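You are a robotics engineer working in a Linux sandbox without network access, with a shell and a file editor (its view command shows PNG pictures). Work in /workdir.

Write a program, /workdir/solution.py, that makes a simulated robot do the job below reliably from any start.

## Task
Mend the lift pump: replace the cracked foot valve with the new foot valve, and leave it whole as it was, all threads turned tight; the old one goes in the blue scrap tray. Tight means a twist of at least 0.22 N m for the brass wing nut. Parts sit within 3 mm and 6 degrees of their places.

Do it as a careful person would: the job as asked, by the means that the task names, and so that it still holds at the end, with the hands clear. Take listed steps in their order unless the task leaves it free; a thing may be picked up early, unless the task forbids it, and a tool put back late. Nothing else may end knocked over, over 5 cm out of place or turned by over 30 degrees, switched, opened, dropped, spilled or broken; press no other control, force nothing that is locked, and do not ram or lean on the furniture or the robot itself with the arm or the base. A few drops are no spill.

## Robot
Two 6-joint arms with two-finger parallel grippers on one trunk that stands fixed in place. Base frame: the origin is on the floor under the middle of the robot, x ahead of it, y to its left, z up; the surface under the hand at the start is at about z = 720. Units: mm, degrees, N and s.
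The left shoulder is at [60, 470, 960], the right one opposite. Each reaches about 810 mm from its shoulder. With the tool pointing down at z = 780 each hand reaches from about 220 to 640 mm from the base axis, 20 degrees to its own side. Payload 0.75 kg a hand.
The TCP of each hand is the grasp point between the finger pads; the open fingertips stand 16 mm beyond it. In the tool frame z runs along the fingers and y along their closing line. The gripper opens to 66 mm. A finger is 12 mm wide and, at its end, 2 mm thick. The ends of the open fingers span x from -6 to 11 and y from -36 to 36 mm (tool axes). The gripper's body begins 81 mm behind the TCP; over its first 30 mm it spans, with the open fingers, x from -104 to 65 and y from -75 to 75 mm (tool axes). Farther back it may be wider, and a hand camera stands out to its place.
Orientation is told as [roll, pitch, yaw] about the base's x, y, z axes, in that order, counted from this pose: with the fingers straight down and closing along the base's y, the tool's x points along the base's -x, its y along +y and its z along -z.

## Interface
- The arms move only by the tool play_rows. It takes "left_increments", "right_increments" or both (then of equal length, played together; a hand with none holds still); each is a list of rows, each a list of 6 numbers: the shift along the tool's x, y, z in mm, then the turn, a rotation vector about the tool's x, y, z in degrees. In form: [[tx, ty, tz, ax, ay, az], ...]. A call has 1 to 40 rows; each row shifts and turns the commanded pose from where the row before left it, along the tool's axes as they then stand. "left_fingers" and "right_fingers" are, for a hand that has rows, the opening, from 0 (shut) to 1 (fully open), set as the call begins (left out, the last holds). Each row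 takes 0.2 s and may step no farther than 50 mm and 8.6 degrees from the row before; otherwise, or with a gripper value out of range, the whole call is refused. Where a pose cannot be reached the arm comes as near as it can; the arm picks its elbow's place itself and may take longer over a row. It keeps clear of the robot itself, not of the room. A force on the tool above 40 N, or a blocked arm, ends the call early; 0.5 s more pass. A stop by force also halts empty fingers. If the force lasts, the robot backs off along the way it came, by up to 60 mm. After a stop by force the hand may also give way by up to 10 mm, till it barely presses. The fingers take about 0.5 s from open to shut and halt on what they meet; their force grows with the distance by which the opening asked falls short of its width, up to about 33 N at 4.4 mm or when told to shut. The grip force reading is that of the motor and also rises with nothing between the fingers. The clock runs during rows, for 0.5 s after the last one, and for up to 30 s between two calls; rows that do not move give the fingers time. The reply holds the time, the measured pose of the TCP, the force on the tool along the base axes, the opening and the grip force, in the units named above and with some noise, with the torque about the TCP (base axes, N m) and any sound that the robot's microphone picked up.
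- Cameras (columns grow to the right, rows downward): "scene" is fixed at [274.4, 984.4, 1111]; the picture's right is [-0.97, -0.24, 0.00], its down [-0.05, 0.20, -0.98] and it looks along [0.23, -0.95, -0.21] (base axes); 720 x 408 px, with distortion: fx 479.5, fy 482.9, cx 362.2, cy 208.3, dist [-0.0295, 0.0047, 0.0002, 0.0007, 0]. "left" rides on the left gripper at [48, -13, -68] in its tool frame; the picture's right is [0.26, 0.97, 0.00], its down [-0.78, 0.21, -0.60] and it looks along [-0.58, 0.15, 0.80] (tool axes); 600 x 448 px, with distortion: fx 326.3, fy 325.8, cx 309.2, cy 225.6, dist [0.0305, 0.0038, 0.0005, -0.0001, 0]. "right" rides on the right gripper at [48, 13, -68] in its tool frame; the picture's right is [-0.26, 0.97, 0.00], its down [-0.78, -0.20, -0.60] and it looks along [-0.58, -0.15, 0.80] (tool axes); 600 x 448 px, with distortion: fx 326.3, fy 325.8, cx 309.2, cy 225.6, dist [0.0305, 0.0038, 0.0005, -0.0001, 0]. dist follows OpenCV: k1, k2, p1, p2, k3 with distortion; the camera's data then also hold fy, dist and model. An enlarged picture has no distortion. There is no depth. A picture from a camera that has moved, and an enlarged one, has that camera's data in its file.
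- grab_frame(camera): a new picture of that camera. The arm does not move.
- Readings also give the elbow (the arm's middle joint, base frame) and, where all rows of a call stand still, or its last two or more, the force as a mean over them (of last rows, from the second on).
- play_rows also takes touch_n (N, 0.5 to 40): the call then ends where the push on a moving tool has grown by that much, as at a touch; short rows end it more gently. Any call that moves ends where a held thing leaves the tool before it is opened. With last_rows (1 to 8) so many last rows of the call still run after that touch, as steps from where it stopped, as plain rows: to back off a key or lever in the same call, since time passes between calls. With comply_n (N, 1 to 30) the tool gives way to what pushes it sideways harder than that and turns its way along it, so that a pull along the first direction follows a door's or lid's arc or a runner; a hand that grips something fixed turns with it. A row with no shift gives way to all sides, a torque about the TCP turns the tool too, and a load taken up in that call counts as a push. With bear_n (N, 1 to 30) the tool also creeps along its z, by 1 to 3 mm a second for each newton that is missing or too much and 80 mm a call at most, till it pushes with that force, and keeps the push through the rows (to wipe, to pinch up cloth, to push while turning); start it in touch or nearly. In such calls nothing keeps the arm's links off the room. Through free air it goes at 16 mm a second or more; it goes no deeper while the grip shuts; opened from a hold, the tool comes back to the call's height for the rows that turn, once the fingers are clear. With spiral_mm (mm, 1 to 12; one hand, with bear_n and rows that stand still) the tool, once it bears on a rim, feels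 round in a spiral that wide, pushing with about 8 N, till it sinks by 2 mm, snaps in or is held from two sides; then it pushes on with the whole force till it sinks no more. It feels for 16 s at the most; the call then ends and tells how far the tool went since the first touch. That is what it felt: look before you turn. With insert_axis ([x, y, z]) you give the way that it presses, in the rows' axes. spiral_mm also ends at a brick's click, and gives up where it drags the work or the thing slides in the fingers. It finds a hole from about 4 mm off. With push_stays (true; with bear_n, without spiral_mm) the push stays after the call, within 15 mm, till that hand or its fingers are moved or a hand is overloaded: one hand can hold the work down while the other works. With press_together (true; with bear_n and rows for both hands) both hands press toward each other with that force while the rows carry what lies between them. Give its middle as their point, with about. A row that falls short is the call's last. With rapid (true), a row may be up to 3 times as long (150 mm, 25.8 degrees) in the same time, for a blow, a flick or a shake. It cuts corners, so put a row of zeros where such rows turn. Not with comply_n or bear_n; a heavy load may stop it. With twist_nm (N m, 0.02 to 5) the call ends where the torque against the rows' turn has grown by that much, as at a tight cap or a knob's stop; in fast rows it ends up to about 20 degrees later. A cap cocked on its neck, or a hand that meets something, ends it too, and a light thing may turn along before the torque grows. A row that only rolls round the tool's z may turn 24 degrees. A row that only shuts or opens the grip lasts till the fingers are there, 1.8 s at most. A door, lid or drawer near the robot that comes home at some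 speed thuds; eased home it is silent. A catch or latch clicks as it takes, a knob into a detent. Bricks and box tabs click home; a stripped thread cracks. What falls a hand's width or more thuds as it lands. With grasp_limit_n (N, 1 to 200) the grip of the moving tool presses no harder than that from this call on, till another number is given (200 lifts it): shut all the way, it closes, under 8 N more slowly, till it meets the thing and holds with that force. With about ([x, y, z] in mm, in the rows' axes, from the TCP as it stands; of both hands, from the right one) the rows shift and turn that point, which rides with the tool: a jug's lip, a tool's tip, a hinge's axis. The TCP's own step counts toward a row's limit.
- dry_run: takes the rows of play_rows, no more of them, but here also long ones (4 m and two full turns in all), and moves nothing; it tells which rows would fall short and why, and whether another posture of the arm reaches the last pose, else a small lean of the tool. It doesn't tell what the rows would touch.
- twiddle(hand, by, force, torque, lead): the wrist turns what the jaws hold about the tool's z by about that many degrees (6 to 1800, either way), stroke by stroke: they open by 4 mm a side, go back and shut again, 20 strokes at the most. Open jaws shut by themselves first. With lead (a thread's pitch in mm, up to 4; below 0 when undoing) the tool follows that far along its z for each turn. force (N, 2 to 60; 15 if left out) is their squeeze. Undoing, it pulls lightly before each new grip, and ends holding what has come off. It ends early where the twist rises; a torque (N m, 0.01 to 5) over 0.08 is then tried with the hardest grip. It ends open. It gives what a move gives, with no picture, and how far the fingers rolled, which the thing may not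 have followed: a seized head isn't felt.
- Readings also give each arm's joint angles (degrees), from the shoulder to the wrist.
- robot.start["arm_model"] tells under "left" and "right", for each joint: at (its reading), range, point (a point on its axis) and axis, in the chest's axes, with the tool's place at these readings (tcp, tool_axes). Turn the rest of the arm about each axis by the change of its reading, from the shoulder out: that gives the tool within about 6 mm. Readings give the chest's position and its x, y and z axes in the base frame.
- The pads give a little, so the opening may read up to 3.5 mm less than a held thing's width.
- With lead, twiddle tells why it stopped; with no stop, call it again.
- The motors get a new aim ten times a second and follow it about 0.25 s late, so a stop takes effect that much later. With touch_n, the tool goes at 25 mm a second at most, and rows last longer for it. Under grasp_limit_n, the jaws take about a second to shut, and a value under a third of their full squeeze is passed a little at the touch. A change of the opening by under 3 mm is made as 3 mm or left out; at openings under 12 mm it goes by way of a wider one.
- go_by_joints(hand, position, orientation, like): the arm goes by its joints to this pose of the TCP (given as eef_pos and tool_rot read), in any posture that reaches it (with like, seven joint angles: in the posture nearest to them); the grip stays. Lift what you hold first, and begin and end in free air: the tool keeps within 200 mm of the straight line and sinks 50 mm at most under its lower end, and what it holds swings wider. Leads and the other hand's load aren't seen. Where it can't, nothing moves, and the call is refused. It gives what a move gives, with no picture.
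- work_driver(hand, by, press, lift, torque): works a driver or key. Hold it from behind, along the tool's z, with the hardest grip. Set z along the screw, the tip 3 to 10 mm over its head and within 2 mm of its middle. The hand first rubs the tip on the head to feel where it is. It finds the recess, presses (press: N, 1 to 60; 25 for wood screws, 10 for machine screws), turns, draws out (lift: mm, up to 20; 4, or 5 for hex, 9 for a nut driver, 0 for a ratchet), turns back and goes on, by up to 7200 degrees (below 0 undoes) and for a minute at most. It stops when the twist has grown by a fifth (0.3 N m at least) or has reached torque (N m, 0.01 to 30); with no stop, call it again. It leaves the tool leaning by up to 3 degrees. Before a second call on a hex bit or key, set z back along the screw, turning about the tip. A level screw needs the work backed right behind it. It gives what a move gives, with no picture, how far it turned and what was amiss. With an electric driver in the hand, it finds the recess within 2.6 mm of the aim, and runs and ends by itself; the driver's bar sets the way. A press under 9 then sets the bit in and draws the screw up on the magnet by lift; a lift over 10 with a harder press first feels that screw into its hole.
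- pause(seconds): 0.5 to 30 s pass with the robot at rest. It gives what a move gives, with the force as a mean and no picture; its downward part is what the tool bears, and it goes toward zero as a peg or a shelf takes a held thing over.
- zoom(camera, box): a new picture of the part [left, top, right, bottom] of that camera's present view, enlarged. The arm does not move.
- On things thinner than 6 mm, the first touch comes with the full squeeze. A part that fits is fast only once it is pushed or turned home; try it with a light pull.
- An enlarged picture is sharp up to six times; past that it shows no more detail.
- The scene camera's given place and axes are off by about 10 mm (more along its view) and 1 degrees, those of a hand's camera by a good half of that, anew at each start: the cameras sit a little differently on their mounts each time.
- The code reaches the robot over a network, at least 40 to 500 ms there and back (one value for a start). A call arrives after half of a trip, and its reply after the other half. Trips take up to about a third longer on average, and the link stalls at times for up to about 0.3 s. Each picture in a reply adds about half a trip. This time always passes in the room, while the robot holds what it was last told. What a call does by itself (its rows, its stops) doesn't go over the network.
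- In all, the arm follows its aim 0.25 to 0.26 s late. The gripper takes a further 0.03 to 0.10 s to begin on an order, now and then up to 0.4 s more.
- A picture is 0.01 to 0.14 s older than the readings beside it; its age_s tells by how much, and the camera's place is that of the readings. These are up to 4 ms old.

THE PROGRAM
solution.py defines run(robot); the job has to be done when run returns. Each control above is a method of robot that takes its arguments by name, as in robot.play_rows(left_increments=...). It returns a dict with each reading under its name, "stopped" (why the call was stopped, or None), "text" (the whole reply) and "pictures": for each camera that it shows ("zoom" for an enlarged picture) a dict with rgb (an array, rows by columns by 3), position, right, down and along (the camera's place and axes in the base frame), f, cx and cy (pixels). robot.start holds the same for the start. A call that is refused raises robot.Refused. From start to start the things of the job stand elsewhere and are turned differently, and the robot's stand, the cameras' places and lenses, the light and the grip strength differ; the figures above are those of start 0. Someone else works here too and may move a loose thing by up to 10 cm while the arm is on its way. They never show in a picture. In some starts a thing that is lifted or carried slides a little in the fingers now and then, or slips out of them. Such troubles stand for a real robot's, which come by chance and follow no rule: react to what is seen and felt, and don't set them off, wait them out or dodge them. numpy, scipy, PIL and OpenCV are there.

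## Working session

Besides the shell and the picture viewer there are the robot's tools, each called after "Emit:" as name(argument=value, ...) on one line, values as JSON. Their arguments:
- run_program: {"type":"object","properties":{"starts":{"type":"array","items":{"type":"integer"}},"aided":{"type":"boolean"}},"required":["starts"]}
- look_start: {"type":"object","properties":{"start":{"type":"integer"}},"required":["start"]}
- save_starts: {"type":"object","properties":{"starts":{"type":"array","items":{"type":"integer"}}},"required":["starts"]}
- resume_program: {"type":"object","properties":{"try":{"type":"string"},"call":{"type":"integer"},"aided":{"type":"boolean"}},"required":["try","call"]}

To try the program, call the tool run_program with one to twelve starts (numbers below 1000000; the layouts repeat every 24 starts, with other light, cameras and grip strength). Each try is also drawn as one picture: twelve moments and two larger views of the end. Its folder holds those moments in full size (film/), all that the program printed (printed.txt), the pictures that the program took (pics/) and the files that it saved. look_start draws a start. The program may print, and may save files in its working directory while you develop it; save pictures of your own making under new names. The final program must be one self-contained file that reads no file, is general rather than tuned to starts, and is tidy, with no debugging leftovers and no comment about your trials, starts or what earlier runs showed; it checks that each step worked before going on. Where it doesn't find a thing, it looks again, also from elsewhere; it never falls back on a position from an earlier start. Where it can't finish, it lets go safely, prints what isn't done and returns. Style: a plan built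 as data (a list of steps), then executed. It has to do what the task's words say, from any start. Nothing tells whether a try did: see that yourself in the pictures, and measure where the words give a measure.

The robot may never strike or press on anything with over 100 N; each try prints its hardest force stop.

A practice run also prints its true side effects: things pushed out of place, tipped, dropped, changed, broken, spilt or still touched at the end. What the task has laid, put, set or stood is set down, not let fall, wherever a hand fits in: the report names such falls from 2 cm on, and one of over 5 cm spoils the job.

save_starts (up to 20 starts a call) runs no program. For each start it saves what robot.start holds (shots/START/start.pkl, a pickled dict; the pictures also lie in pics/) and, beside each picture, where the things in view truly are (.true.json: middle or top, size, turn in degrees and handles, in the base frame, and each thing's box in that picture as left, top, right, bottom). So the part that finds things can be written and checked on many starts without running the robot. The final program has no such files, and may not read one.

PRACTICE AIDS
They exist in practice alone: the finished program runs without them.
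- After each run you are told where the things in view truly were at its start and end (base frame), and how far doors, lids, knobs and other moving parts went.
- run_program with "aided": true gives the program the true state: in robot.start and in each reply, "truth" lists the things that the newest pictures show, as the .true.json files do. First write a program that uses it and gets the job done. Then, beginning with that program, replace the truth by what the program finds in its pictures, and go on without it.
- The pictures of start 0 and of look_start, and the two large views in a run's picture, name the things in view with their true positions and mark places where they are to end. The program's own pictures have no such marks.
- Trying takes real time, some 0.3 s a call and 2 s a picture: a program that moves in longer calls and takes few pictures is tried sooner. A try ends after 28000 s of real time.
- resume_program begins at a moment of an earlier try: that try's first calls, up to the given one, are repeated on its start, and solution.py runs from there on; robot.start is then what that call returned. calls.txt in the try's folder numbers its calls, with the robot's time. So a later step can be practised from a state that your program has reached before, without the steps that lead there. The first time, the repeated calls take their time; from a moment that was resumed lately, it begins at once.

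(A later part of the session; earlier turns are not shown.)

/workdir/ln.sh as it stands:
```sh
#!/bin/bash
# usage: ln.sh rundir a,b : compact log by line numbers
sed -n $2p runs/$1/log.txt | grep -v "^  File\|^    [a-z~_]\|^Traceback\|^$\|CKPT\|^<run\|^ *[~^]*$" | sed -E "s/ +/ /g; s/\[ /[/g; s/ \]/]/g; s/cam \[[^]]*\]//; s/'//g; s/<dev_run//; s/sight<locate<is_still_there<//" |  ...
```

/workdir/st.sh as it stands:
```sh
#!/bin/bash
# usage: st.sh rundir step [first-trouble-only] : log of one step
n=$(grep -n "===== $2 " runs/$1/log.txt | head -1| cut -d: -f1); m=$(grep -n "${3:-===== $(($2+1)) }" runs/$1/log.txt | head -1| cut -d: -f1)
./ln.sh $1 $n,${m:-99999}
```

View /tmp/m.jpg

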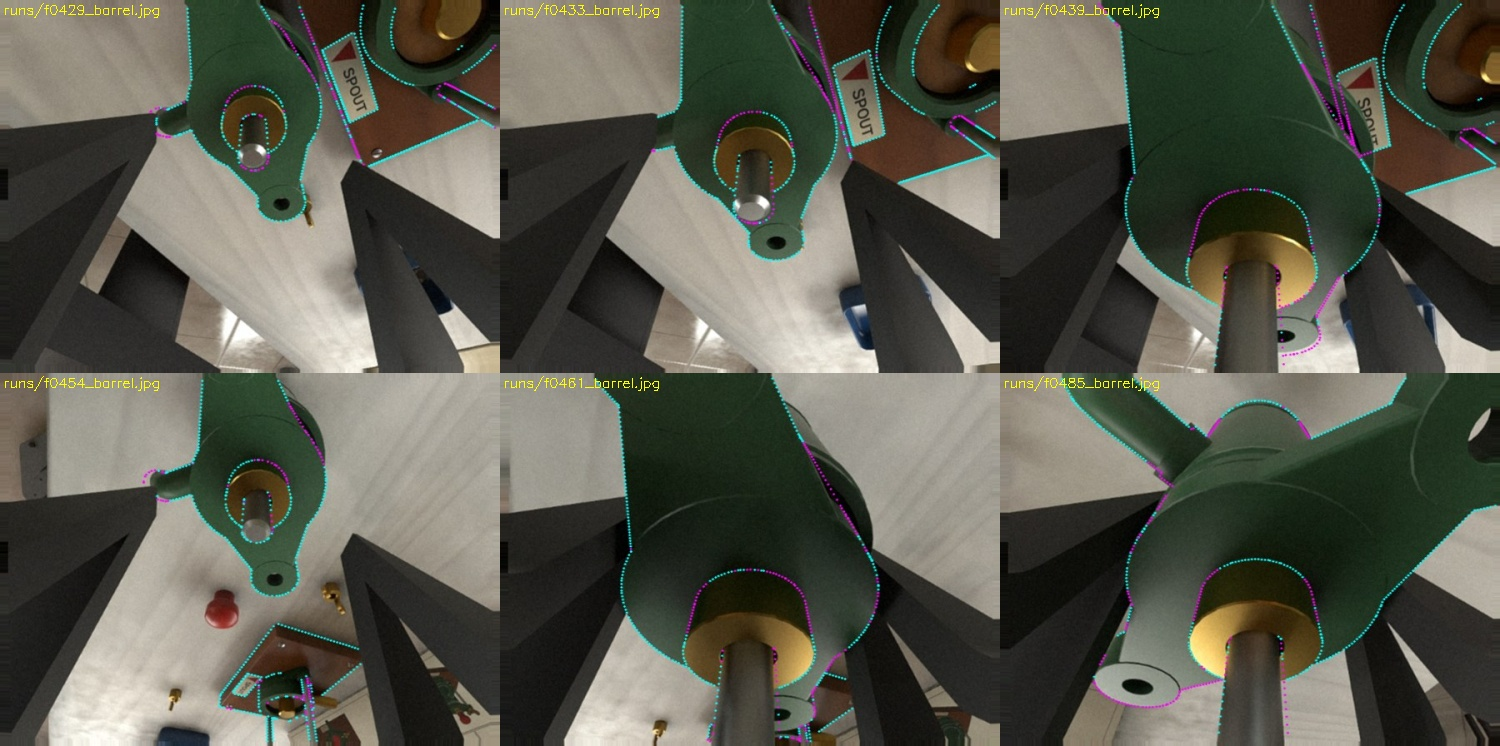

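```bash
cd /workdir && W=170 ./st.sh 039_start151 7 "TROUBLE 7" | grep -v "plunger \[\|truth pump head" | head -44; echo; W=170 ./st.sh 039_start199 10 "TROUBLE 10" | grep -v "plunger \[" | tail -42
```

```text
===== 7 lift off the barrel with its head and plunger real 981
[442] t=801 move<travel<close_in tips [0.28 5.75 186.44] yaw 120 q6 46 lean 7.7  F [-17 -10 -4] Tz 0.0 w 66.0
[443] LOOK close_in<reach_for [barrel, base]  {barrel: (49, 48), plunger: (32, 15), head: (183, 146), base: (88, 83)} 0.6s
 barrel [-0.22 0.29 40.05 -0.56] tilt 0 [0.38 -0.24]
 truth pump barrel [-23.33 0.71] z [40. 140.] yaw -2.0 tilt 0
[444] t=804 settle<adjust<close_in tips [-0.52 2.68 159.35] yaw 122 q6 47 lean 6.1  F [1 1 3] Tz 0.08 w 66.0
[445] LOOK close_in<reach_for [base]  {barrel: (28, 6), plunger: (40, 19), head: (207, 192), base: (93, 83)} 0.8s
 truth pump barrel [-23.33 0.71] z [40. 140.] yaw -2.0 tilt 0
[446] t=807 move<travel<watch tips [-0.95 0.09 186.73] yaw 121 q6 47 lean 7.0  F [20 11 1] Tz -0.05 w 66.0
[447] t=810 move<travel<watch tips [0.82 -119.79 192.94] yaw 90 q6 18 lean 0.1  F [11 6 0] Tz 0.07 w 66.0
[448] LOOK close_in [barrel, base]  {barrel: (64, 57), plunger: (20, 8), head: (94, 88), base: (248, 236)} 0.1s
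 barrel [-0.39 0.08 40.08 -0.6] tilt 0 [0.29 -0.03]
 truth pump barrel [-23.33 0.71] z [40. 140.] yaw -2.0 tilt 0
[449] t=812 move<travel<close_in tips [-5.03 5.23 185.13] yaw 122 q6 47 lean 7.3  F [-16 -10 -3] Tz -0.09 w 66.0
[450] LOOK close_in<reach_for [barrel, base]  {barrel: (50, 50), plunger: (32, 17), head: (195, 157), base: (90, 84)} 0.5s
 barrel [-0.31 0.45 40.06 -0.62] tilt 0 [0.44 -0.2]
 truth pump barrel [-23.33 0.71] z [40. 140.] yaw -2.0 tilt 0
[451] t=816 settle<adjust<close_in tips [0.07 3.25 159.97] yaw 121 q6 47 lean 6.4  F [-17 -10 -2] Tz 0.06 w 66.0
[452] t=818 settle<adjust<close_in tips [-1.04 3.01 160.15] yaw 121 q6 47 lean 6.1  F [-17 -10 -2] Tz 0.06 w 66.0
[453] LOOK close_in<reach_for [base]  {barrel: (27, 1), plunger: (42, 20), head: (210, 195), base: (95, 87)} 0.7s
 truth pump barrel [-23.33 0.71] z [40. 140.] yaw -2.0 tilt 0
[454] t=821 move<travel<watch tips [-1.18 0.33 186.58] yaw 121 q6 47 lean 7.0  F [20 13 2] Tz -0.1 w 66.0
[455] t=823 move<travel<watch tips [0.29 -120.42 191.17] yaw 90 q6 18 lean 0.2  F [11 6 0] Tz 0.06 w 66.0
[456] LOOK close_in [barrel, base]  {barrel: (63, 54), plunger: (20, 10), head: (99, 92), base: (247, 233)} 0.1s
 barrel [-0.36 0.16 40.18 -0.46] tilt 0 [0.33 -0.01]
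 truth pump barrel [-23.33 0.71] z [40. 140.] yaw -2.0 tilt 0
[457] t=826 move<travel<close_in tips [-2.74 4.42 185.18] yaw 122 q6 47 lean 7.6  F [-17 -9 -2] Tz -0.12 w 66.0
[458] LOOK close_in<reach_for [barrel, base]  {barrel: (47, 47), plunger: (32, 17), head: (195, 151), base: (89, 84)} 0.5s
 barrel [-0.11 0.28 40.08 -0.64] tilt 0 [0.36 -0.21]
 truth pump barrel [-23.33 0.71] z [40. 140.] yaw -2.0 tilt 0
[459] t=830 settle<adjust<close_in tips [-0.06 3.12 160.64] yaw 121 q6 47 lean 6.1  F [-15 -9 -1] Tz 0.03 w 66.0
[460] LOOK close_in<reach_for [base]  {barrel: (28, 2), plunger: (39, 15), head: (201, 188), base: (94, 87)} 0.7s
 truth pump barrel [-23.33 0.71] z [40. 140.] yaw -2.0 tilt 0
[461] t=832 move<travel<watch tips [0.02 -0.15 184.23] yaw 121 q6 47 lean 6.7  F [14 7 -1] Tz 0.05 w 66.0
[462] t=834 move<travel<watch tips [-0.13 -119.89 191.64] yaw 90 q6 17 lean 0.2  F [11 6 0] Tz 0.05 w 66.0
[463] LOOK close_in [barrel, base]  {barrel: (63, 60), plunger: (20, 9), head: (98, 92), base: (247, 230)} 0.1s
 barrel [-0.29 0.04 40.11 -0.52] tilt 0 [0.28 -0.03]
 truth pump barrel [-23.33 0.71] z [40. 140.] yaw -2.0 tilt 0
[464] t=837 move<travel<close_in tips [-4.07 5.7 185.79] yaw 122 q6 47 lean 7.8  F [-13 -8 -1] Tz -0.12 w 66.0
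[465] LOOK close_in<reach_for [barrel, base]  {barrel: (50, 49), plunger: (32, 15), head: (193, 143), base: (88, 82)} 0.6s
 barrel [-0.23 0.43 40.02 -0.64] tilt 1 [0.45 -0.25]
 truth pump barrel [-23.33 0.71] z [40. 140.] yaw -2.0 tilt 0
[466] t=841 settle<adjust<close_in tips [0.7 3.12 159.71] yaw 121 q6 47 lean 6.3  F [-17 -9 -2] Tz 0.02 w 66.0
[467] t=844 settle<adjust<close_in tips [0.23 2.34 160.53] yaw 121 q6 47 lean 6.1  F [-10 -5 0] Tz 0.11 w 66.0

 truth pump head [-175.36 -203.65] z [128. 153.] yaw 11.0 tilt 0
[513] t=871 move<travel<seat_barrel tips [-101.15 4.93 152.4] yaw 57 q6 -30 lean 5.4  F [-16 -15 -7] Tz 0.09 w 55.4
[514] LOOK check_hold<seat_barrel<run [barrel, head, base]  {barrel: (115, 92), head: (280, 246), plunger: (38, 38), base: (116, 107)} 0.4s
 barrel [-102.94 0.4 73.92 2.36] tilt 1 [0.2 0.74] hold [12.32 -0.36 94.26] [-5.83 -0.22]
 head [-102.99 1.76 173.93 1.6] tilt 1 [-0. 0.57]
 truth pump barrel [-125.87 0.] z [73. 174.] yaw 2.0 tilt 1
 truth pump head [-102.53 2.12] z [173. 198.] yaw 1.0 tilt 1
[515] t=875 move<seat_barrel tips [1.51 4.93 156.2] yaw 55 q6 -21 lean 5.0  F [-20 -11 -7] Tz -0.08 w 55.4
[516] LOOK check_hold<line_up<thread_head<seat_barrel [barrel, head, base]  {barrel: (85, 78), head: (283, 241), plunger: (38, 34), base: (113, 107)} 0.3s
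 barrel [-0.9 -0.03 77.43 0.88] tilt 1 [0.52 0.7] hold [12.55 -0.26 94.28] [-5.88 -0.24]
 head [-0.25 1.41 177.43 -0.01] tilt 1 [0.36 0.43]
 truth pump barrel [-24.04 0.] z [77. 177.] yaw 0.0 tilt 0
 truth pump head [0. 1.41] z [176. 201.] yaw 0.0 tilt 0
[517] t=878 settle<adjust<line_up tips [1.03 5.85 145.65] yaw 56 q6 -21 lean 5.3  F [3 2 -1] Tz 0.07 w 55.4
[518] t=880 settle<adjust<line_up tips [2.21 3.8 143.78] yaw 56 q6 -21 lean 4.8  F [4 3 -2] Tz 0.07 w 55.4
[519] t=883 settle<adjust<line_up tips [2.53 3.46 147.83] yaw 56 q6 -21 lean 5.0  F [3 2 -2] Tz 0.09 w 55.4
[520] LOOK check_hold<line_up<thread_head<seat_barrel [barrel, head, base]  {barrel: (85, 78), head: (282, 232), plunger: (38, 36), base: (125, 110)} 0.3s
 barrel [0.05 -1.32 68.69 0.81] tilt 1 [0.32 0.82] hold [12.55 -0.3 94.3] [-5.84 -0.22]
 head [0.4 0.39 168.69 -0.05] tilt 1 [0.16 0.57]
 truth pump barrel [-23.33 -0.71] z [68. 169.] yaw 0.0 tilt 1
 truth pump head [0. 0.] z [168. 193.] yaw 0.0 tilt 1
[521] t=885 feel<thread_head<seat_barrel tips [2.75 4.3 136.84] yaw 56 q6 -21 lean 4.8  F [1 1 -1] Tz 0.05 w 55.4
[522] LOOK head_is_threaded<thread_head<seat_barrel<run [head, base]  {head: (279, 236), base: (140, 117)} 0.2s
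 head [0.53 0.77 157.66 -0.05] tilt 1 [0.02 1.12]
 truth pump head [0.71 0.71] z [156. 183.] yaw 0.0 tilt 1
[523] t=887 feel<seat_barrel tips [2.28 3.51 126.45] yaw 55 q6 -22 lean 5.2  F [20 12 -6] Tz 0.15 w 55.4
[524] t=888 feel<insert<seat_barrel tips [2.49 3.44 121.46] yaw 55 q6 -22 lean 4.8  F [-2 -2 -1] Tz 0.23 w 55.4
[525] t=890 bear<insert<seat_barrel tips [2.18 2.96 119.87] yaw 55 q6 -22 lean 4.2  F [-9 -6 5] Tz 0.17 w 55.4
[526] LOOK check_hold<insert<seat_barrel<run [barrel, head, base]  {barrel: (66, 51), head: (298, 244), plunger: (38, 36), base: (192, 154)} 0.4s
 barrel [1.08 -1.42 40.58 -0.07] tilt 1 [-0.41 0.6] hold [10.2 -0.12 94.65] [-4.34 -0.38]
 head [0.36 0.22 140.54 -0.85] tilt 1 [-0.64 0.51]
 truth pump barrel [-23.33 -0.71] z [39. 141.] yaw -1.0 tilt 1
 truth pump head [0. 0.] z [140. 165.] yaw -1.0 tilt 1
[527] t=891 bear<relax<back_off<seat_barrel tips [2.24 3.15 119.69] yaw 55 q6 -22 lean 3.9  F [-15 -10 -6] Tz 0.12 w 55.4
[528] t=893 grip<back_off<seat_barrel tips [2.41 3.65 119.72] yaw 55 q6 -22 lean 4.1  F [6 5 0] Tz 0.03 w 66.1
[529] t=895 move<back_off<seat_barrel tips [2.75 3.54 173.65] yaw 55 q6 -22 lean 5.4  F [13 8 -1] Tz 0.01 w 66.1
[530] LOOK sight<seat_barrel<run [head, base]  {head: (224, 210), base: (104, 99)} 0.3s
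 head [0.36 -0.39 139.96 0.02] tilt 0 [0.08 0.07]
 truth pump head [0.71 -0.71] z [140. 164.] yaw 0.0 tilt 0
[531] LOOK sight<seat_barrel<run [head, base]  {barrel: (13, 12), head: (223, 207), base: (102, 97)} 0.5s
 truth pump barrel [-22.63 -1.41] z [40. 140.] yaw 0.0 tilt 0
TROUBLE 10 Trouble(the barrel and its head are not down)
```

```bash
cd /workdir && for s in 127 199 247; do for n in $(grep -n "TROUBLE 11" runs/039_start$s/log.txt | cut -d: -f1); do W=165 ./ln.sh 039_start$s $((n-17)),$((n+38)) | grep -v "^ head\|back_off<recover" | sed 's/<start_nut//' | head -19; echo; done; done
```

```text
[588] t=986 grip<back_off<set_down<park tips [-41.42 -177.38 5.15] yaw 101 q6 23 lean 1.5  F [-1 -3 0] Tz 0.01 w 48.9
[589] t=987 move<back_off<set_down tips [-41.04 -177.2 39.99] yaw 101 q6 23 lean 1.5  F [6 4 -5] Tz -0.03 w 48.9
[590] LOOK spot<sight<locate<park [left nut, base]  {left nut: (91, 71), base: (175, 150)} 4.0s
 left nut [-41.48 -178.12 0. 10.64] tilt 0 [0. 0.]
 truth brass wing nut [-41.01 -176.78] z [0. 25.] yaw 11.0 tilt 0
[591] t=1000 move<travel<close_in tips [-42.48 -179.88 50.82] yaw -79 q6 -162 lean 19.7  F [0 -1 3] Tz 0.07 w 48.9
[592] LOOK spot<sight<locate<is_still_there [left nut]  {left nut: (82, 73), base: (0, 0)} 0.2s
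 left nut [-41.9 -178.16 0. 10.33] tilt 0 [0. 0.]
 truth brass wing nut [-41.01 -176.78] z [0. 25.] yaw 11.0 tilt 0
[593] t=1003 settle<adjust<close_in tips [-40.39 -178.06 27.5] yaw -80 q6 -162 lean 19.7  F [-6 -3 3] Tz 0.05 w 48.9
[594] t=1006 settle<adjust<close_in tips [-40.65 -181.39 27.8] yaw -80 q6 -163 lean 20.1  F [-8 -4 2] Tz 0.13 w 48.9
[595] LOOK spot<sight<locate<is_still_there [left nut]  {left nut: (91, 73), base: (0, 0)} 8.2s
 left nut [-42.3 -178.63 0. 9.5] tilt 0 [0. 0.]
 truth brass wing nut [-41.01 -176.78] z [0. 25.] yaw 11.0 tilt 0
[596] t=1016 feel<close_in<reach_for tips [-41.97 -181.69 5.74] yaw -81 q6 -163 lean 20.1  F [-6 -5 4] Tz 0.14 w 48.9
[597] t=1017 grip<shut_on<reach_for<pick_up tips [-41.98 -181.24 5.63] yaw -81 q6 -164 lean 19.9  F [-7 -4 3] Tz 0.06 w 17.8
 [598] play_rows: stopped in row 5 (right hand): the held thing left the tool; the commanded pose is now the measured one
TROUBLE 11 Slip(a part slipped out of the fingers)
[603] LOOK spot<sight<locate<recover [left nut]  {left nut: (88, 67), base: (0, 0)} 7.4s

 truth brass wing nut [0.71 51.62] z [179. 204.] yaw 179.0 tilt 0
[599] t=1033 settle<adjust<line_up tips [-0.65 53.75 167.48] yaw 90 q6 15 lean 20.7  F [-7 -3 1] Tz -0.05 w 17.7
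[600] t=1036 settle<adjust<line_up tips [-0.88 53.79 172.83] yaw 90 q6 15 lean 20.9  F [-5 -2 0] Tz -0.11 w 17.7
[601] LOOK check_hold<line_up<run [left nut, head, base]  {left nut: (69, 45), head: (117, 114), barrel: (0, 0), base: (44, 43)} 0.3s
 left nut [-0.43 51.83 166.41 179.95] tilt 1 [0.26 0.71] hold [4.27 -0.35 21.3] [-21.06 -0.89]
 truth brass wing nut [-0.71 51.62] z [166. 192.] yaw -180.0 tilt 1
[602] t=1038 feel<insert tips [-0.22 53.77 165.86] yaw 90 q6 15 lean 20.5  F [0 0 2] Tz -0.03 w 17.7
[603] t=1039 bear<insert tips [-0.14 53.69 165.91] yaw 90 q6 15 lean 20.2  F [-3 -2 6] Tz 0.08 w 17.7
[604] LOOK check_hold<insert<run [left nut, head, base]  {left nut: (68, 43), head: (131, 120), barrel: (0, 0), base: (48, 47)} 0.3s
 left nut [0.06 52.49 159.31 179.48] tilt 2 [1. 1.53] hold [3.42 -0.25 21.74] [-21.25 -1.16]
 truth brass wing nut [0. 52.33] z [159. 184.] yaw 179.0 tilt 0
[605] t=1041 bear<turn tips [-0.23 53.59 165.82] yaw 90 q6 15 lean 19.9  F [-4 -2 1] Tz 0.06 w 17.7
[606] t=1042 roll<turn tips [-1.44 51.93 163.93] yaw 12 q6 -64 lean 19.3  F [-1 1 4] Tz 0.15 w 19.4
[607] t=1043 bear<relax<comes_off tips [-1.53 51.92 164.39] yaw 11 q6 -64 lean 19.0  F [-14 -8 -6] Tz -0.1 w 19.1
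 [608] play_rows: stopped in row 4 (right hand): the held thing left the tool; the commanded pose is now the measured one
TROUBLE 11 Slip(a part slipped out of the fingers)
[613] t=1052 move<travel<close_in tips [5.46 53.01 218.11] yaw 12 q6 -66 lean 21.5  F [-5 -4 1] Tz 0.1 w 33.6
[614] LOOK close_in<grip_nut [left nut, head, base]  {left nut: (80, 68), head: (154, 130), barrel: (2, 1), base: (78, 56)} 1.3s
 left nut [0.03 52.02 159.02 131.77] tilt 0 [0.03 -0.02]

 barrel [-0.5 0.11 39.97 -0.43] tilt 0 [-0.12 0.03]
 truth pump barrel [-23.33 0.71] z [40. 140.] yaw -1.0 tilt 0
===== 11 start the left wing nut real 1625
[604] t=1314 move<travel<close_in tips [-59.24 -178.79 53.67] yaw -55 q6 -147 lean 19.7  F [1 1 3] Tz 0.03 w 49.0
[605] LOOK spot<sight<locate<is_still_there [left nut]  {left nut: (70, 56), base: (0, 0)} 6.0s
 left nut [-58.93 -181.05 0. 32.55] tilt 0 [0. 0.]
 truth brass wing nut [-57.98 -179.61] z [0. 25.] yaw 34.0 tilt 0
[606] t=1324 settle<adjust<close_in tips [-55.19 -180.02 30.39] yaw -58 q6 -150 lean 19.6  F [-6 -4 2] Tz 0.05 w 49.0
[607] t=1327 settle<adjust<close_in tips [-57.3 -184.23 28.24] yaw -58 q6 -150 lean 20.2  F [-7 -5 3] Tz -0.04 w 49.0
[608] LOOK spot<sight<locate<is_still_there [left nut]  {left nut: (73, 59), base: (0, 0)} 7.7s
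 left nut [-59.08 -181.78 0. 34.66] tilt 0 [0. 0.]
 truth brass wing nut [-57.98 -179.61] z [0. 25.] yaw 34.0 tilt 0
[609] t=1338 settle<adjust<close_in tips [-57.11 -183.87 27.41] yaw -55 q6 -148 lean 19.9  F [-4 -3 2] Tz 0.03 w 49.0
[610] t=1340 feel<close_in<reach_for tips [-57.12 -183.89 5.87] yaw -55 q6 -149 lean 19.9  F [-7 -5 3] Tz 0.02 w 49.0
[611] t=1342 grip<shut_on<reach_for<pick_up tips [-57.13 -183.3 5.78] yaw -55 q6 -149 lean 19.8  F [-1 -1 3] Tz 0.07 w 17.9
 [612] play_rows: stopped in row 5 (right hand): the held thing left the tool; the commanded pose is now the measured one
TROUBLE 11 Slip(a part slipped out of the fingers)
[617] LOOK spot<sight<locate<recover [left nut]  {left nut: (68, 57), base: (0, 0)} 6.1s
 left nut [-58.49 -182.92 0. 32.27] tilt 0 [0. 0.]

[638] LOOK check_hold<line_up<run [left nut, head, base]  {left nut: (60, 48), head: (145, 144), barrel: (0, 0), base: (29, 28)} 0.2s
 left nut [-0.43 55.25 171.26 -174.59] tilt 1 [0.43 -1.06] hold [6.49 -1.4 26.2] [-21.21 4.]
 truth brass wing nut [-0.71 55.86] z [170. 197.] yaw -174.0 tilt 3
[639] t=1429 settle<adjust<line_up tips [0.49 54.05 178.04] yaw 77 q6 2 lean 22.1  F [-7 -4 1] Tz -0.11 w 16.8
[640] LOOK check_hold<line_up<run [left nut, head, base]  {left nut: (64, 55), head: (164, 159), barrel: (0, 0), base: (28, 27)} 0.3s
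 left nut [0.5 52.29 165.72 -174.53] tilt 1 [0.6 -0.52] hold [6.16 -1.22 26.65] [-20.93 3.2]
 truth brass wing nut [0. 52.33] z [165. 191.] yaw -174.0 tilt 3
[641] t=1432 feel<insert tips [1.03 54.61 173.77] yaw 77 q6 2 lean 22.4  F [-1 -1 4] Tz -0.04 w 16.8
[642] t=1434 bear<insert tips [0.34 53.64 171.53] yaw 77 q6 2 lean 22.1  F [-5 -3 5] Tz 0.04 w 16.7
[643] LOOK check_hold<insert<run [left nut, head, base]  {left nut: (67, 57), head: (183, 166), barrel: (0, 0), base: (25, 25)} 0.3s
 left nut [0.61 52.38 158.69 -170.67] tilt 1 [-0.49 -0.42] hold [5.99 -1.43 27.27] [-20.73 4.26]
 truth brass wing nut [0. 52.33] z [159. 184.] yaw -170.0 tilt 0
[644] t=1436 bear<turn tips [0.29 53.91 171.44] yaw 77 q6 2 lean 22.0  F [5 2 4] Tz 0.02 w 16.7
 [645] play_rows: stopped in row 4 (right hand): the held thing left the tool; the commanded pose is now the measured one
TROUBLE 11 Slip(a part slipped out of the fingers)
[650] LOOK sight<locate<recover<run [left nut, head, barrel, base]  {left nut: (75, 73), head: (159, 148), barrel: (52, 43), base: (214, 184)} 0.2s
 left nut [0.01 51.97 159.33 112.78] tilt 0 [0. -0.03]
 truth brass wing nut [0. 52.33] z [159. 184.] yaw 112.0 tilt 0
[651] t=1448 move<travel<close_in tips [1.14 56.25 218.4] yaw 25 q6 -54 lean 22.2  F [1 0 2] Tz -0.07 w 33.5
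```

```bash
cd /workdir && ls && wc -l src/*.py && cat mk.sh plan.py && cat src/a_geom.py src/b_model.py
```

```text
__pycache__
base.py
build.sh
cams0.pkl
dev.py
dimfit.py
dims.py
e1.py
e2.py
ed.py
fl.py
hooks.py
kin.py
lg.sh
lib.py
ln.sh
mk.sh
model.py
mont.py
mv.py
old_arm.py
old_work.py
pics
plan.py
plot.py
rp.py
runs
scen.py
shots
sl.py
sm.sh
smoke.py
solution.py
src
src_026
src_030
src_033
src_035b
src_036
src_039
st.sh
start0
t1.py
t10.py
t11.py
t12.py
t2.py
t3.py
t4.py
t5.py
t6.py
t7.py
t8.py
t9.py
tab.py
tr.py
v
vis.py
w1.py
w2.py
x1.py
x2.py
x3.py
x4.py
x5.py
x6.py
y1.py
y2.py
y3.py
z1.py
z2.py
z3.py
z4.py
z5.py
z6.py
z7.py
z8.py
z9.py
  191 src/a_geom.py
  107 src/b_model.py
  170 src/c_view.py
  110 src/d_find.py
  331 src/e_arm.py
  190 src/f_bench.py
  422 src/g_hand.py
  454 src/h_job.py
 1975 total
#!/bin/bash
cd /workdir; ./build.sh "$(cat scen.py)
$(cat plan.py)"
def run(robot):
    dev_run(robot)
import re
from typing import NamedTuple

import cv2
import numpy as np
from scipy.spatial import ConvexHull
from scipy.spatial.transform import Rotation as Rot

# ---------------------------------------------------------------- poses (4 x 4; mm and degrees)

DOWN = np.diag([-1.0, 1.0, -1.0, 1.0])


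def pose(shift=(0, 0, 0), turn=(0, 0, 0)):
    T = np.eye(4)
    T[:3, :3] = Rot.from_rotvec(turn, degrees=True).as_matrix()
    T[:3, 3] = shift
    return T


def nudge(x):
    return pose(x[:3], x[3:6])


def upright(x, y, z, yaw=0.0):
    return pose((x, y, z), (0, 0, yaw))


def inv(T):
    out = np.eye(4)
    out[:3, :3] = T[:3, :3].T
    out[:3, 3] = -T[:3, :3].T @ T[:3, 3]
    return out


def apply(T, points):
    return np.asarray(points, float) @ T[:3, :3].T + T[:3, 3]


def turn_of(T):
    return Rot.from_matrix(T[:3, :3]).as_rotvec(degrees=True)


def six(T):
    return np.r_[T[:3, 3], turn_of(T)]


def yaw_of(T):
    """Heading of the y axis, counted from the world's y; good for parts and for the tool."""
    return np.degrees(np.arctan2(-T[0, 1], T[1, 1]))


def lean_of(T):
    return np.degrees(np.arccos(min(1.0, abs(T[2, 2]))))


def leans(T):
    return lean_of(T) > 4


def swing_of(T):
    """The turn that leans the tool from straight down to this pose."""
    axis = np.cross((0, 0, -1), T[:3, 2])
    return axis * lean_of(T) / (norm(axis) + 1e-12)


def tilt_of(T):
    return np.degrees(np.arccos(np.clip(T[2, 2], -1, 1)))


def wrap(angle, period=360.0):
    return (angle + period / 2) % period - period / 2


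def shifted(T, shift):
    return pose(shift) @ T


def raised(T, height):
    return shifted(T, (0, 0, height))


def gap(T, goal):
    return np.r_[goal[:3, 3] - T[:3, 3], turn_of(goal @ inv(T))]


def norm(v):
    return np.linalg.norm(v, axis=-1)


def ramp(x, low, high):
    return np.clip((x - low) / (high - low), 0, 1)


# ---------------------------------------------------------------- shapes

NONE, WOOD, GREEN, BRASS, RED, STEEL, LEATHER, BLUE, DARK, PAPER = range(10)
GREYS = (NONE, STEEL, PAPER)


class Hull:
    """A convex lump of one paint. One painted NONE is a hole in the other lumps of its part."""

    def __init__(self, points, paint, traced=True):
        self.points, self.paint, self.traced = np.asarray(points, float), paint, traced
        hull = ConvexHull(self.points)
        planes, face = np.unique(np.round(hull.equations, 5) + 0.0, axis=0, return_inverse=True)
        self.normals, self.offsets = planes[:, :3], -planes[:, 3]
        self.middle = (self.points.min(0) + self.points.max(0)) / 2
        self.radius = norm(self.points - self.middle).max()
        edges = np.array([(*np.delete(hull.simplices[i], k), face[i], face[j])
                          for i, near in enumerate(hull.neighbors) for k, j in enumerate(near) if j > i])
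        bend = np.sum(self.normals[edges[:, 2]] * self.normals[edges[:, 3]], 1)
        self.edges, self.sharp = edges[bend < 0.99999], bend[bend < 0.99999] < 0.8

    def span(self, eye, rays):
        """Distances at which unit rays from the eye enter and leave."""
        enter, leave = np.full(len(rays), np.inf), np.full(len(rays), -np.inf)
        to = self.middle - eye
        near = np.nonzero(to @ to - (rays @ to) ** 2 < self.radius ** 2)[0]
        slope = rays[near] @ self.normals.T
        t = (self.offsets - self.normals @ eye) / np.where(np.abs(slope) < 1e-12, 1e-12, slope)
        enter[near] = np.where(slope < 0, t, 0).max(1, initial=0)
        leave[near] = np.where(slope >= 0, t, 1e9).min(1, initial=1e9)
        return enter, leave

    def distance(self, points):
        """How far, at the least, the nearest of the points lies outside."""
        near = points[norm(points - self.middle) < self.radius + 40]
        return (near @ self.normals.T - self.offsets).max(1).min(initial=40.0)

    def outline(self, eye):
        """The edges that can show as lines from the eye, as pairs of point numbers."""
        front = (self.normals @ eye > self.offsets)[self.edges[:, 2:]]
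        shown = (front[:, 0] != front[:, 1]) | (self.sharp & (front[:, 0] | (self.paint == NONE)))
        return self.edges[shown, :2]


def ring(r, z, at=(0, 0), n=48):
    a = np.arange(n) * 2 * np.pi / n
    r *= 2 / (1 + np.cos(np.pi / n))
    return np.c_[at[0] + r * np.cos(a), at[1] + r * np.sin(a), np.full(n, z)]


def turned(profile, paint, at=(0, 0), n=48, traced=True):
    return Hull(np.vstack([ring(r, z, at, n) for r, z in profile]), paint, traced)


def drum(r, z0, z1, paint, at=(0, 0), n=48, traced=True):
    return turned([(r, z0), (r, z1)], paint, at, n, traced)


def prism(corners, z0, z1, paint, traced=True):
    return Hull([(x, y, z) for x, y in corners for z in (z0, z1)], paint, traced)


def box(xs, ys, zs, paint=DARK, traced=True):
    return prism([(x, y) for x in xs for y in ys], *zs, paint, traced)


def rounded(half_x, half_y, r, z):
    return np.vstack([ring(r, z, (sx * (half_x - r), sy * (half_y - r)), 16) for sx in (1, -1) for sy in (1, -1)])


def pipe(a, b, r, paint, traced=True):
    R = Rot.align_vectors([np.subtract(b, a)], [[0, 0, 1]])[0].as_matrix()
    return Hull(np.vstack([ring(r, 0, n=24) @ R.T + end for end in (a, b)]), paint, traced)


def skin(hulls):
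    """Points a few mm apart along the edges of a shape."""
    points = np.vstack([np.linspace(a, b, 2 + int(norm(a - b) / 4))
                        for h in hulls if h.paint != NONE for a, b in h.points[h.edges[:, :2]]])
    return points[np.unique(np.round(points / 4), axis=0, return_index=True)[1]]


def cast(bodies, rays):
    """Depth, paint and body number of the first hit of each ray; bodies are (hulls, pose in the camera)."""
    depth, paint, who = np.full(len(rays), np.inf), np.zeros(len(rays), int), np.full(len(rays), -1)
    for i, (hulls, T) in enumerate(bodies):
        eye, local = inv(T)[:3, 3], rays @ T[:3, :3]
        holes = [h.span(eye, local) for h in hulls if h.paint == NONE]
        for h in hulls:
            if h.paint == NONE:
                continue
            enter, leave = h.span(eye, local)
            for hole_in, hole_out in holes + holes[-2::-1]:
                enter = np.where((hole_in <= enter + 0.05) & (enter < hole_out), hole_out, enter)
            hit = (enter < leave - 0.05) & (enter < depth)
            depth[hit], paint[hit], who[hit] = enter[hit], h.paint, i
    return depth, paint, who


# ---------------------------------------------------------------- the pump's parts
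# The world frame is the pump's: origin on the table under its axis, the spout toward -x, the tie rods on y.
# A part's own origin is the middle of its underside.

TABLE_Z = 720.0
ROD_Y, ROD_TOP, PLUNGER_STROKE = 52.0, 162.0, 59.0
PITCH, THREAD_TOP = 1.25, 159.4
PLATE, PLATE_TOP, FOOT = np.array([65.0, 100.0]), 20.0, 38.0
HEAD, HEAD_TOP = np.array([29.0, 65.0]), 12.0
TRAY, TRAY_FLOOR = np.array([47.0, 62.0]), 4.0
SIDES = (1, -1)


def base_shape():
    """The wooden plate with its label, the foot with its inlet pipe, and the tie rods on their lugs."""
    plate = [(sx * (PLATE[0] - chamfer), sy * (PLATE[1] - chamfer), z) for sx in SIDES for sy in SIDES
             for chamfer, z in ((0, 0), (0, PLATE_TOP - 1.5), (1.5, PLATE_TOP))]
    lugs = [np.vstack([ring(9, z, (0, side * ROD_Y), 24) for z in (20, 32)]
                      + [(x, side * 28, z) for x in (-22, 22) for z in (20, 32)]) for side in SIDES]
    return [Hull(plate, WOOD), box((-63.3, -41), (-50.3, 10), (19, 20.1), PAPER),
            drum(FOOT, 20, 48.5, GREEN), drum(29.5, 36, 48.5, NONE), pipe((35, 0, 30), (85, 0, 30), 7, BRASS, traced=False),
            *[Hull(lug, GREEN, traced=False) for lug in lugs],
            *[turned([(3.9, 32), (3.9, ROD_TOP - 0.3), (3.6, ROD_TOP)], STEEL, (0, side * ROD_Y), 24) for side in SIDES]]


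def valve_shape(disc, boss):
    return [drum(27, 0, 4, disc), turned([(11, 4), (11, 21.5), (9.5, 23)], boss, n=32)]


def barrel_shape():
    elbow = pose((-52.1, 0, 61.3))
    spout = [apply(elbow @ pose(turn=(0, -bend - 90, 0)), ring(7.85, on, (10.3, 0), 24))
             for bend, on in ((0, -26.1), (0, 0), (30, 0), (60, 0), (60, 14))]
    return [drum(28, 0, 100, GREEN), drum(23, 0, 100, NONE), pipe((-26, 0, 71.6), (-32.5, 0, 71.6), 9.2, GREEN),
            *[Hull(np.vstack(pair), GREEN) for pair in zip(spout, spout[1:])]]


def head_shape():
    web = [(-8, -ROD_Y), (8, -ROD_Y), (28.2, 0), (8, ROD_Y), (-8, ROD_Y), (-28.2, 0)]
    return [drum(28.8, 0, 12, GREEN), *[drum(12.9, 0, 12, GREEN, (0, side * ROD_Y), 32) for side in SIDES],
            prism(web, 0.6, 11.4, GREEN), drum(12.9, 12, 24, BRASS, n=32), drum(5.7, 0, 24, NONE, n=24),
            *[drum(4.5, 0, 12, NONE, (0, side * ROD_Y), 24) for side in SIDES]]


def nut_shape():
    wing = [(8, 2), (8, 12), (12.4, 25), (19.6, 25), (22, 17.8), (18.1, 10), (12, 2)]
    return [drum(9.45, 0, 12.9, BRASS, n=32), drum(4.2, 0, 12.9, NONE, n=24),
            *[Hull([(x, side * y, z) for x in (-2.2, 2.2) for y, z in wing], BRASS) for side in SIDES]]


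def tray_shape():
    return [Hull(np.vstack([rounded(*TRAY, 11, 0), *(rounded(*TRAY + 3, 14, z) for z in (4, 28))]), BLUE),
            Hull(np.vstack([rounded(*TRAY, 11, z) for z in (TRAY_FLOOR, 28)]), NONE)]


SHAPES = {
    "base": base_shape(),
    "old valve": valve_shape(DARK, GREEN),
    "new valve": valve_shape(LEATHER, BRASS),
    "barrel": barrel_shape(),
    "plunger": [drum(22.5, 0, 22, LEATHER), turned([(5, 22), (5, 129.5), (3.5, 131)], STEEL, n=24)],
    "head": head_shape(),
    "left nut": nut_shape(),
    "right nut": nut_shape(),
    "knob": [drum(11.9, 0, 16, RED), turned([(11.9, 16), (17.9, 19.5), (17.9, 31.2), (10.6, 37)], RED)],
    "tray": tray_shape(),
}
SKINS = {name: skin(hulls) for name, hulls in SHAPES.items()}
BOUNDS = {name: box(*zip(points.min(0), points.max(0))) for name, points in SKINS.items()}
SEATS = {"base": np.eye(4), "old valve": upright(0, 0, 36), "new valve": upright(0, 0, 36), "barrel": upright(0, 0, 40),
         "plunger": upright(0, 0, 59), "head": upright(0, 0, 140), "left nut": upright(0, ROD_Y, 152),
         "right nut": upright(0, -ROD_Y, 152), "knob": upright(0, 0, 174)}

# The fingertips stand 16 mm beyond the TCP, and their middle lies a little toward the camera.
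TIP = np.array([3.5, 0.0, 16.0])
FULL_OPENING = 66.0


def finger_shape(side):
    def section(up):
        return [(x, side * y, 16 - up) for x in (-1.44 - 0.37 * up, 8.46 + 0.2 * up)
                for y in (-0.2 + 0.1 * up, 1.6 + 0.43 * up)]
    knuckle = [(14 + 15 * np.cos(a), side * y, -47 + 15 * np.sin(a))
               for a in np.arange(12) * np.pi / 6 for y in (8, 25)]
    return [Hull(section(0) + section(48), DARK),
            Hull(knuckle + section(48) + [(-30, side * 8, -55), (-30, side * 28, -55)], DARK, traced=False),
            box((-16, 21), (side * 8, side * 28), (-75, -58), traced=False)]


FINGERS = {side: finger_shape(side) for side in SIDES}


def hand_shape(camera_side):
    """The hand behind its fingers: rail, motor, wrist, a bracket with its housing, and the camera on its stalk."""
    return [box((-19, 20), (-76, 76), (-98, -73)), box((-36, 18), (-19, 19), (-130, -86)), box((-40, 22), (-32, 32), (-200, -126)),
            Hull([(x, y, z) for x, z in ((-36, -86), (-72, -113), (-72, -135), (-36, -135)) for y in (-17, 17)], DARK),
            Hull([(x, y, z) for x, z in ((-68, -113), (-106, -94), (-122, -118), (-80, -138)) for y in (-25, 25)], DARK),
            box((20, 66), (3 * camera_side, 23 * camera_side), (-97, -74))]


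HANDS = {"left": hand_shape(-1), "right": hand_shape(1)}


def finger_bodies(mount, opening):
    return [(FINGERS[s], inv(mount) @ pose((0, s * opening / 2, 0))) for s in SIDES]
```

```bash
cd /workdir && cat src/c_view.py
```

```text
# ---------------------------------------------------------------- pictures

def paint_maps(image):
    """How much each pixel looks like each paint, after taking out the colour cast."""
    log, light = np.log(image + 6), image.mean(2)
    rg, gb = log[..., 0] - log[..., 1], log[..., 1] - log[..., 2]
    pale = (light > np.percentile(light, 60)) & (np.abs(rg) < 0.35) & (np.abs(gb) < 0.35)
    if pale.sum() > 200:
        rg, gb = rg - np.median(rg[pale]), gb - np.median(gb[pale])
    light = light / np.percentile(light, 85)
    grey = ramp(np.hypot(rg, gb), 0.3, 0.16)
    maps = np.zeros((10, *light.shape), np.float32)
    maps[GREEN] = ramp(rg, -0.12, -0.35) * ramp(gb, -0.12, 0.02)
    maps[BLUE] = ramp(gb, -0.15, -0.4) * ramp(rg, -0.05, -0.25)
    maps[RED] = ramp(rg - gb, 0.3, 0.6) * ramp(rg, 0.25, 0.6)
    maps[BRASS] = ramp(gb, 0.2, 0.5) * ramp(gb - rg, 0.1, 0.35) * ramp(rg, -0.1, 0.05)
    maps[WOOD] = ramp(rg, 0.12, 0.35) * ramp(rg - gb, 0.6, 0.35) * ramp(rg - gb, -0.3, -0.1)
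    maps[LEATHER] = ramp(rg, 0.12, 0.3) * ramp(gb, 0.12, 0.35)
    maps[DARK] = grey * ramp(light, 0.55, 0.4)
    maps[PAPER] = grey * ramp(light, 0.4, 0.6)
    maps[STEEL] = 0.3 * grey
    maps[NONE] = 0.4 * grey * ramp(light, 0.45, 0.7)
    return maps


class View:
    """A picture without distortion, its paint maps and the camera pose that came with it."""

    def __init__(self, picture):
        self.focal = np.array([picture["f"], picture.get("fy", picture["f"])], float)
        self.centre = np.array([picture["cx"], picture["cy"]], float)
        self.rgb = np.ascontiguousarray(picture["rgb"])
        self.size = np.array(self.rgb.shape[1::-1])
        if picture.get("dist") is not None:
            K = np.vstack([np.c_[np.diag(self.focal), self.centre], [0, 0, 1]])
            grid = cv2.initUndistortRectifyMap(K, np.array(picture["dist"], float), None, K,
                                               self.rgb.shape[1::-1], cv2.CV_32FC1)
            self.rgb = cv2.remap(self.rgb, *grid, cv2.INTER_CUBIC, borderMode=cv2.BORDER_REPLICATE)
        axes = np.array([picture["right"], picture["down"], picture["along"]], float).T
        self.given = pose(picture["position"], Rot.from_matrix(axes).as_rotvec(degrees=True))
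        self.image = cv2.GaussianBlur(self.rgb.astype(np.float32), (0, 0), 0.6)
        self.maps = paint_maps(self.image)

    def project(self, points):
        return points[..., :2] / np.maximum(points[..., 2:], 1) * self.focal + self.centre

    def rays(self, pixels):
        rays = np.c_[(pixels - self.centre) / self.focal, np.ones(len(pixels))]
        return rays / norm(rays)[:, None]

    def inside(self, pixels, margin=5):
        return np.all((pixels > margin) & (pixels < self.size - 1 - margin), -1)


def sample(image, pixels):
    pixels = pixels.astype(np.float32)
    return cv2.remap(image, pixels[..., 0], pixels[..., 1], cv2.INTER_LINEAR, borderMode=cv2.BORDER_REPLICATE)


class Outline:
    """Points along the lines where the first `traced` bodies should show a change of paint."""

    def __init__(self, view, bodies, traced, spacing=4.0):
        found = [np.zeros((0, 7))]
        for i, (hulls, T) in enumerate(bodies[:traced]):
            eye = inv(T)[:3, 3]
            for h in hulls:
                if not h.traced:
                    continue
                a, b = h.points[h.outline(eye).T]
                length = norm(view.project(apply(T, a)) - view.project(apply(T, b))).clip(1e-6, 1500) / spacing
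                run = np.r_[0, np.cumsum(length)]
                at = np.arange(0.5, run[-1])
                k = np.searchsorted(run, at) - 1
                along = (b - a)[k]
                found.append(np.c_[a[k] + along * ((at - run[k]) / length[k])[:, None],
                                   along / norm(along)[:, None], np.full(len(k), i)])
        found = np.vstack(found)
        self.points, self.who = found[:, :3], found[:, 6].astype(int)
        seen = self.placed(bodies)
        pixels = view.project(seen)
        across = (view.project(self.placed(bodies, 0.1 * found[:, 3:6])) - pixels)[:, ::-1] * [1, -1]
        across /= norm(across)[:, None] + 1e-9
        k = np.nonzero((seen[:, 2] > 15) & view.inside(pixels))[0]
        probes = np.vstack([pixels[k] + d * across[k] for d in (0, -0.4, 0.4, -2, 2)])
        depth, paint, _ = (a.reshape(5, -1) for a in cast(bodies, view.rays(probes)))
        far = norm(seen[k])
        clear = ((depth[0] > far - 0.6) & (depth[1:3].min(0) < far + 4)
                 & (paint[1] != paint[2]) & (paint[1] == paint[3]) & (paint[2] == paint[4]))
        k = k[clear]
        self.points, self.who, self.pixels, self.across = self.points[k], self.who[k], pixels[k], across[k]
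        self.before, self.after = paint[1][clear], paint[2][clear]
        self.view, self.targets, self.matched = view, self.pixels, np.zeros(len(k), bool)

    def placed(self, bodies, offset=0.0):
        T = np.array([T for _, T in bodies])[self.who]
        return np.einsum("nij,nj->ni", T[:, :3, :3], self.points + offset) + T[:, :3, 3]

    def match(self, reach):
        """Seeks, across each line, the place where the picture shows the expected change; between greys, any change."""
        t = np.arange(-reach - 3, reach + 3.01, 0.5)
        path = self.pixels[:, None] + t[None, :, None] * self.across[:, None]
        likeness = np.zeros(path.shape[:2], np.float32)
        for paint in set(self.before) | set(self.after):
            sign = (self.before == paint) * 1.0 - (self.after == paint)
            likeness += sign[:, None] * sample(self.view.maps[paint], path)
        n = len(t) - 12
        change = sum(likeness[:, 6 - j:6 - j + n] - likeness[:, 6 + j:6 + j + n] for j in range(2, 7)) / 5
        colour = sample(self.view.image, path)
        step = norm(colour[:, 7:7 + n] - colour[:, 5:5 + n])
        both_grey = np.isin(self.before, GREYS) & np.isin(self.after, GREYS)
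        change[both_grey] = ramp(step[both_grey], 3, 25)
        peak = np.zeros(step.shape, bool)
        peak[:, 1:-1] = (step[:, 1:-1] >= step[:, :-2]) & (step[:, 1:-1] > step[:, 2:])
        merit = peak * change.clip(0, 1) * np.sqrt(step) * np.exp(-0.5 * (t[6:-6] / reach) ** 2)
        i, j = np.arange(len(step)), merit.argmax(1).clip(1, n - 2)
        left, top, right = step[i, j - 1], step[i, j], step[i, j + 1]
        offset = t[6 + j] + 0.25 * np.clip((left - right) / np.minimum(left - 2 * top + right, -1e-3), -1, 1)
        self.targets = self.pixels + offset[:, None] * self.across
        self.matched = peak[i, j] & (change[i, j] > 0.25) & (top > 1.5)

    def misses(self, bodies):
        return np.sum((self.view.project(self.placed(bodies)) - self.targets) * self.across, 1)


class Fit:
    """Moves bodies till their outlines lie on the picture's.

    place(x) gives the bodies for the unknowns x, which are scaled so that each is 0 +- 1 beforehand.
    """

    def __init__(self, view, place, traced, x, reaches):
        self.x, self.cov = np.array(x, float), np.eye(len(x))
        for reach in reaches:
            self.outline = line = Outline(view, place(self.x), traced, 4.0 if reach < 10 else 6.0)
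            if len(line.who) < 8:
                break
            line.match(reach)
            miss = line.misses(place(self.x))
            J = np.array([line.misses(place(self.x + d)) - miss for d in np.eye(len(x)) * 1e-3]).T * 1e3
            move = np.zeros(len(x))
            for scale in reach * np.array([0.6, 0.45, 0.35, 0.25]):
                weight = line.matched / (1 + ((miss + J @ move) / scale) ** 2) / max(1.5, scale) ** 2
                self.cov = np.linalg.inv(J.T @ (J * weight[:, None]) + np.eye(len(x)))
                move = -self.cov @ (J.T @ (weight * miss) + self.x)
            self.x = self.x + move
        self.bodies = place(self.x)
        slack = np.maximum(1.3, 0.35 * view.focal[0] / line.placed(self.bodies)[:, 2])
        self.hits = line.matched & (np.abs(line.misses(self.bodies)) < slack)

    def count(self, bodies=None):
        """How many points of these bodies were looked for, and how many were found."""
        own = np.ones(len(self.hits), bool) if bodies is None else np.isin(self.outline.who, bodies)
        return int(own.sum()), int(self.hits[own].sum())

    def share(self, bodies=None):
        sought, found = self.count(bodies)
        return found / (sought + 5)

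    def merit(self, bodies=None):
        sought, found = self.count(bodies)
        return found - 0.6 * (sought - found)

    def shows(self, bodies=None, share=0.45):
        return self.count(bodies)[1] >= 15 and self.share(bodies) > share

    def lacks(self, bodies):
        return self.count(bodies)[0] >= 25 and self.share(bodies) < 0.3
```

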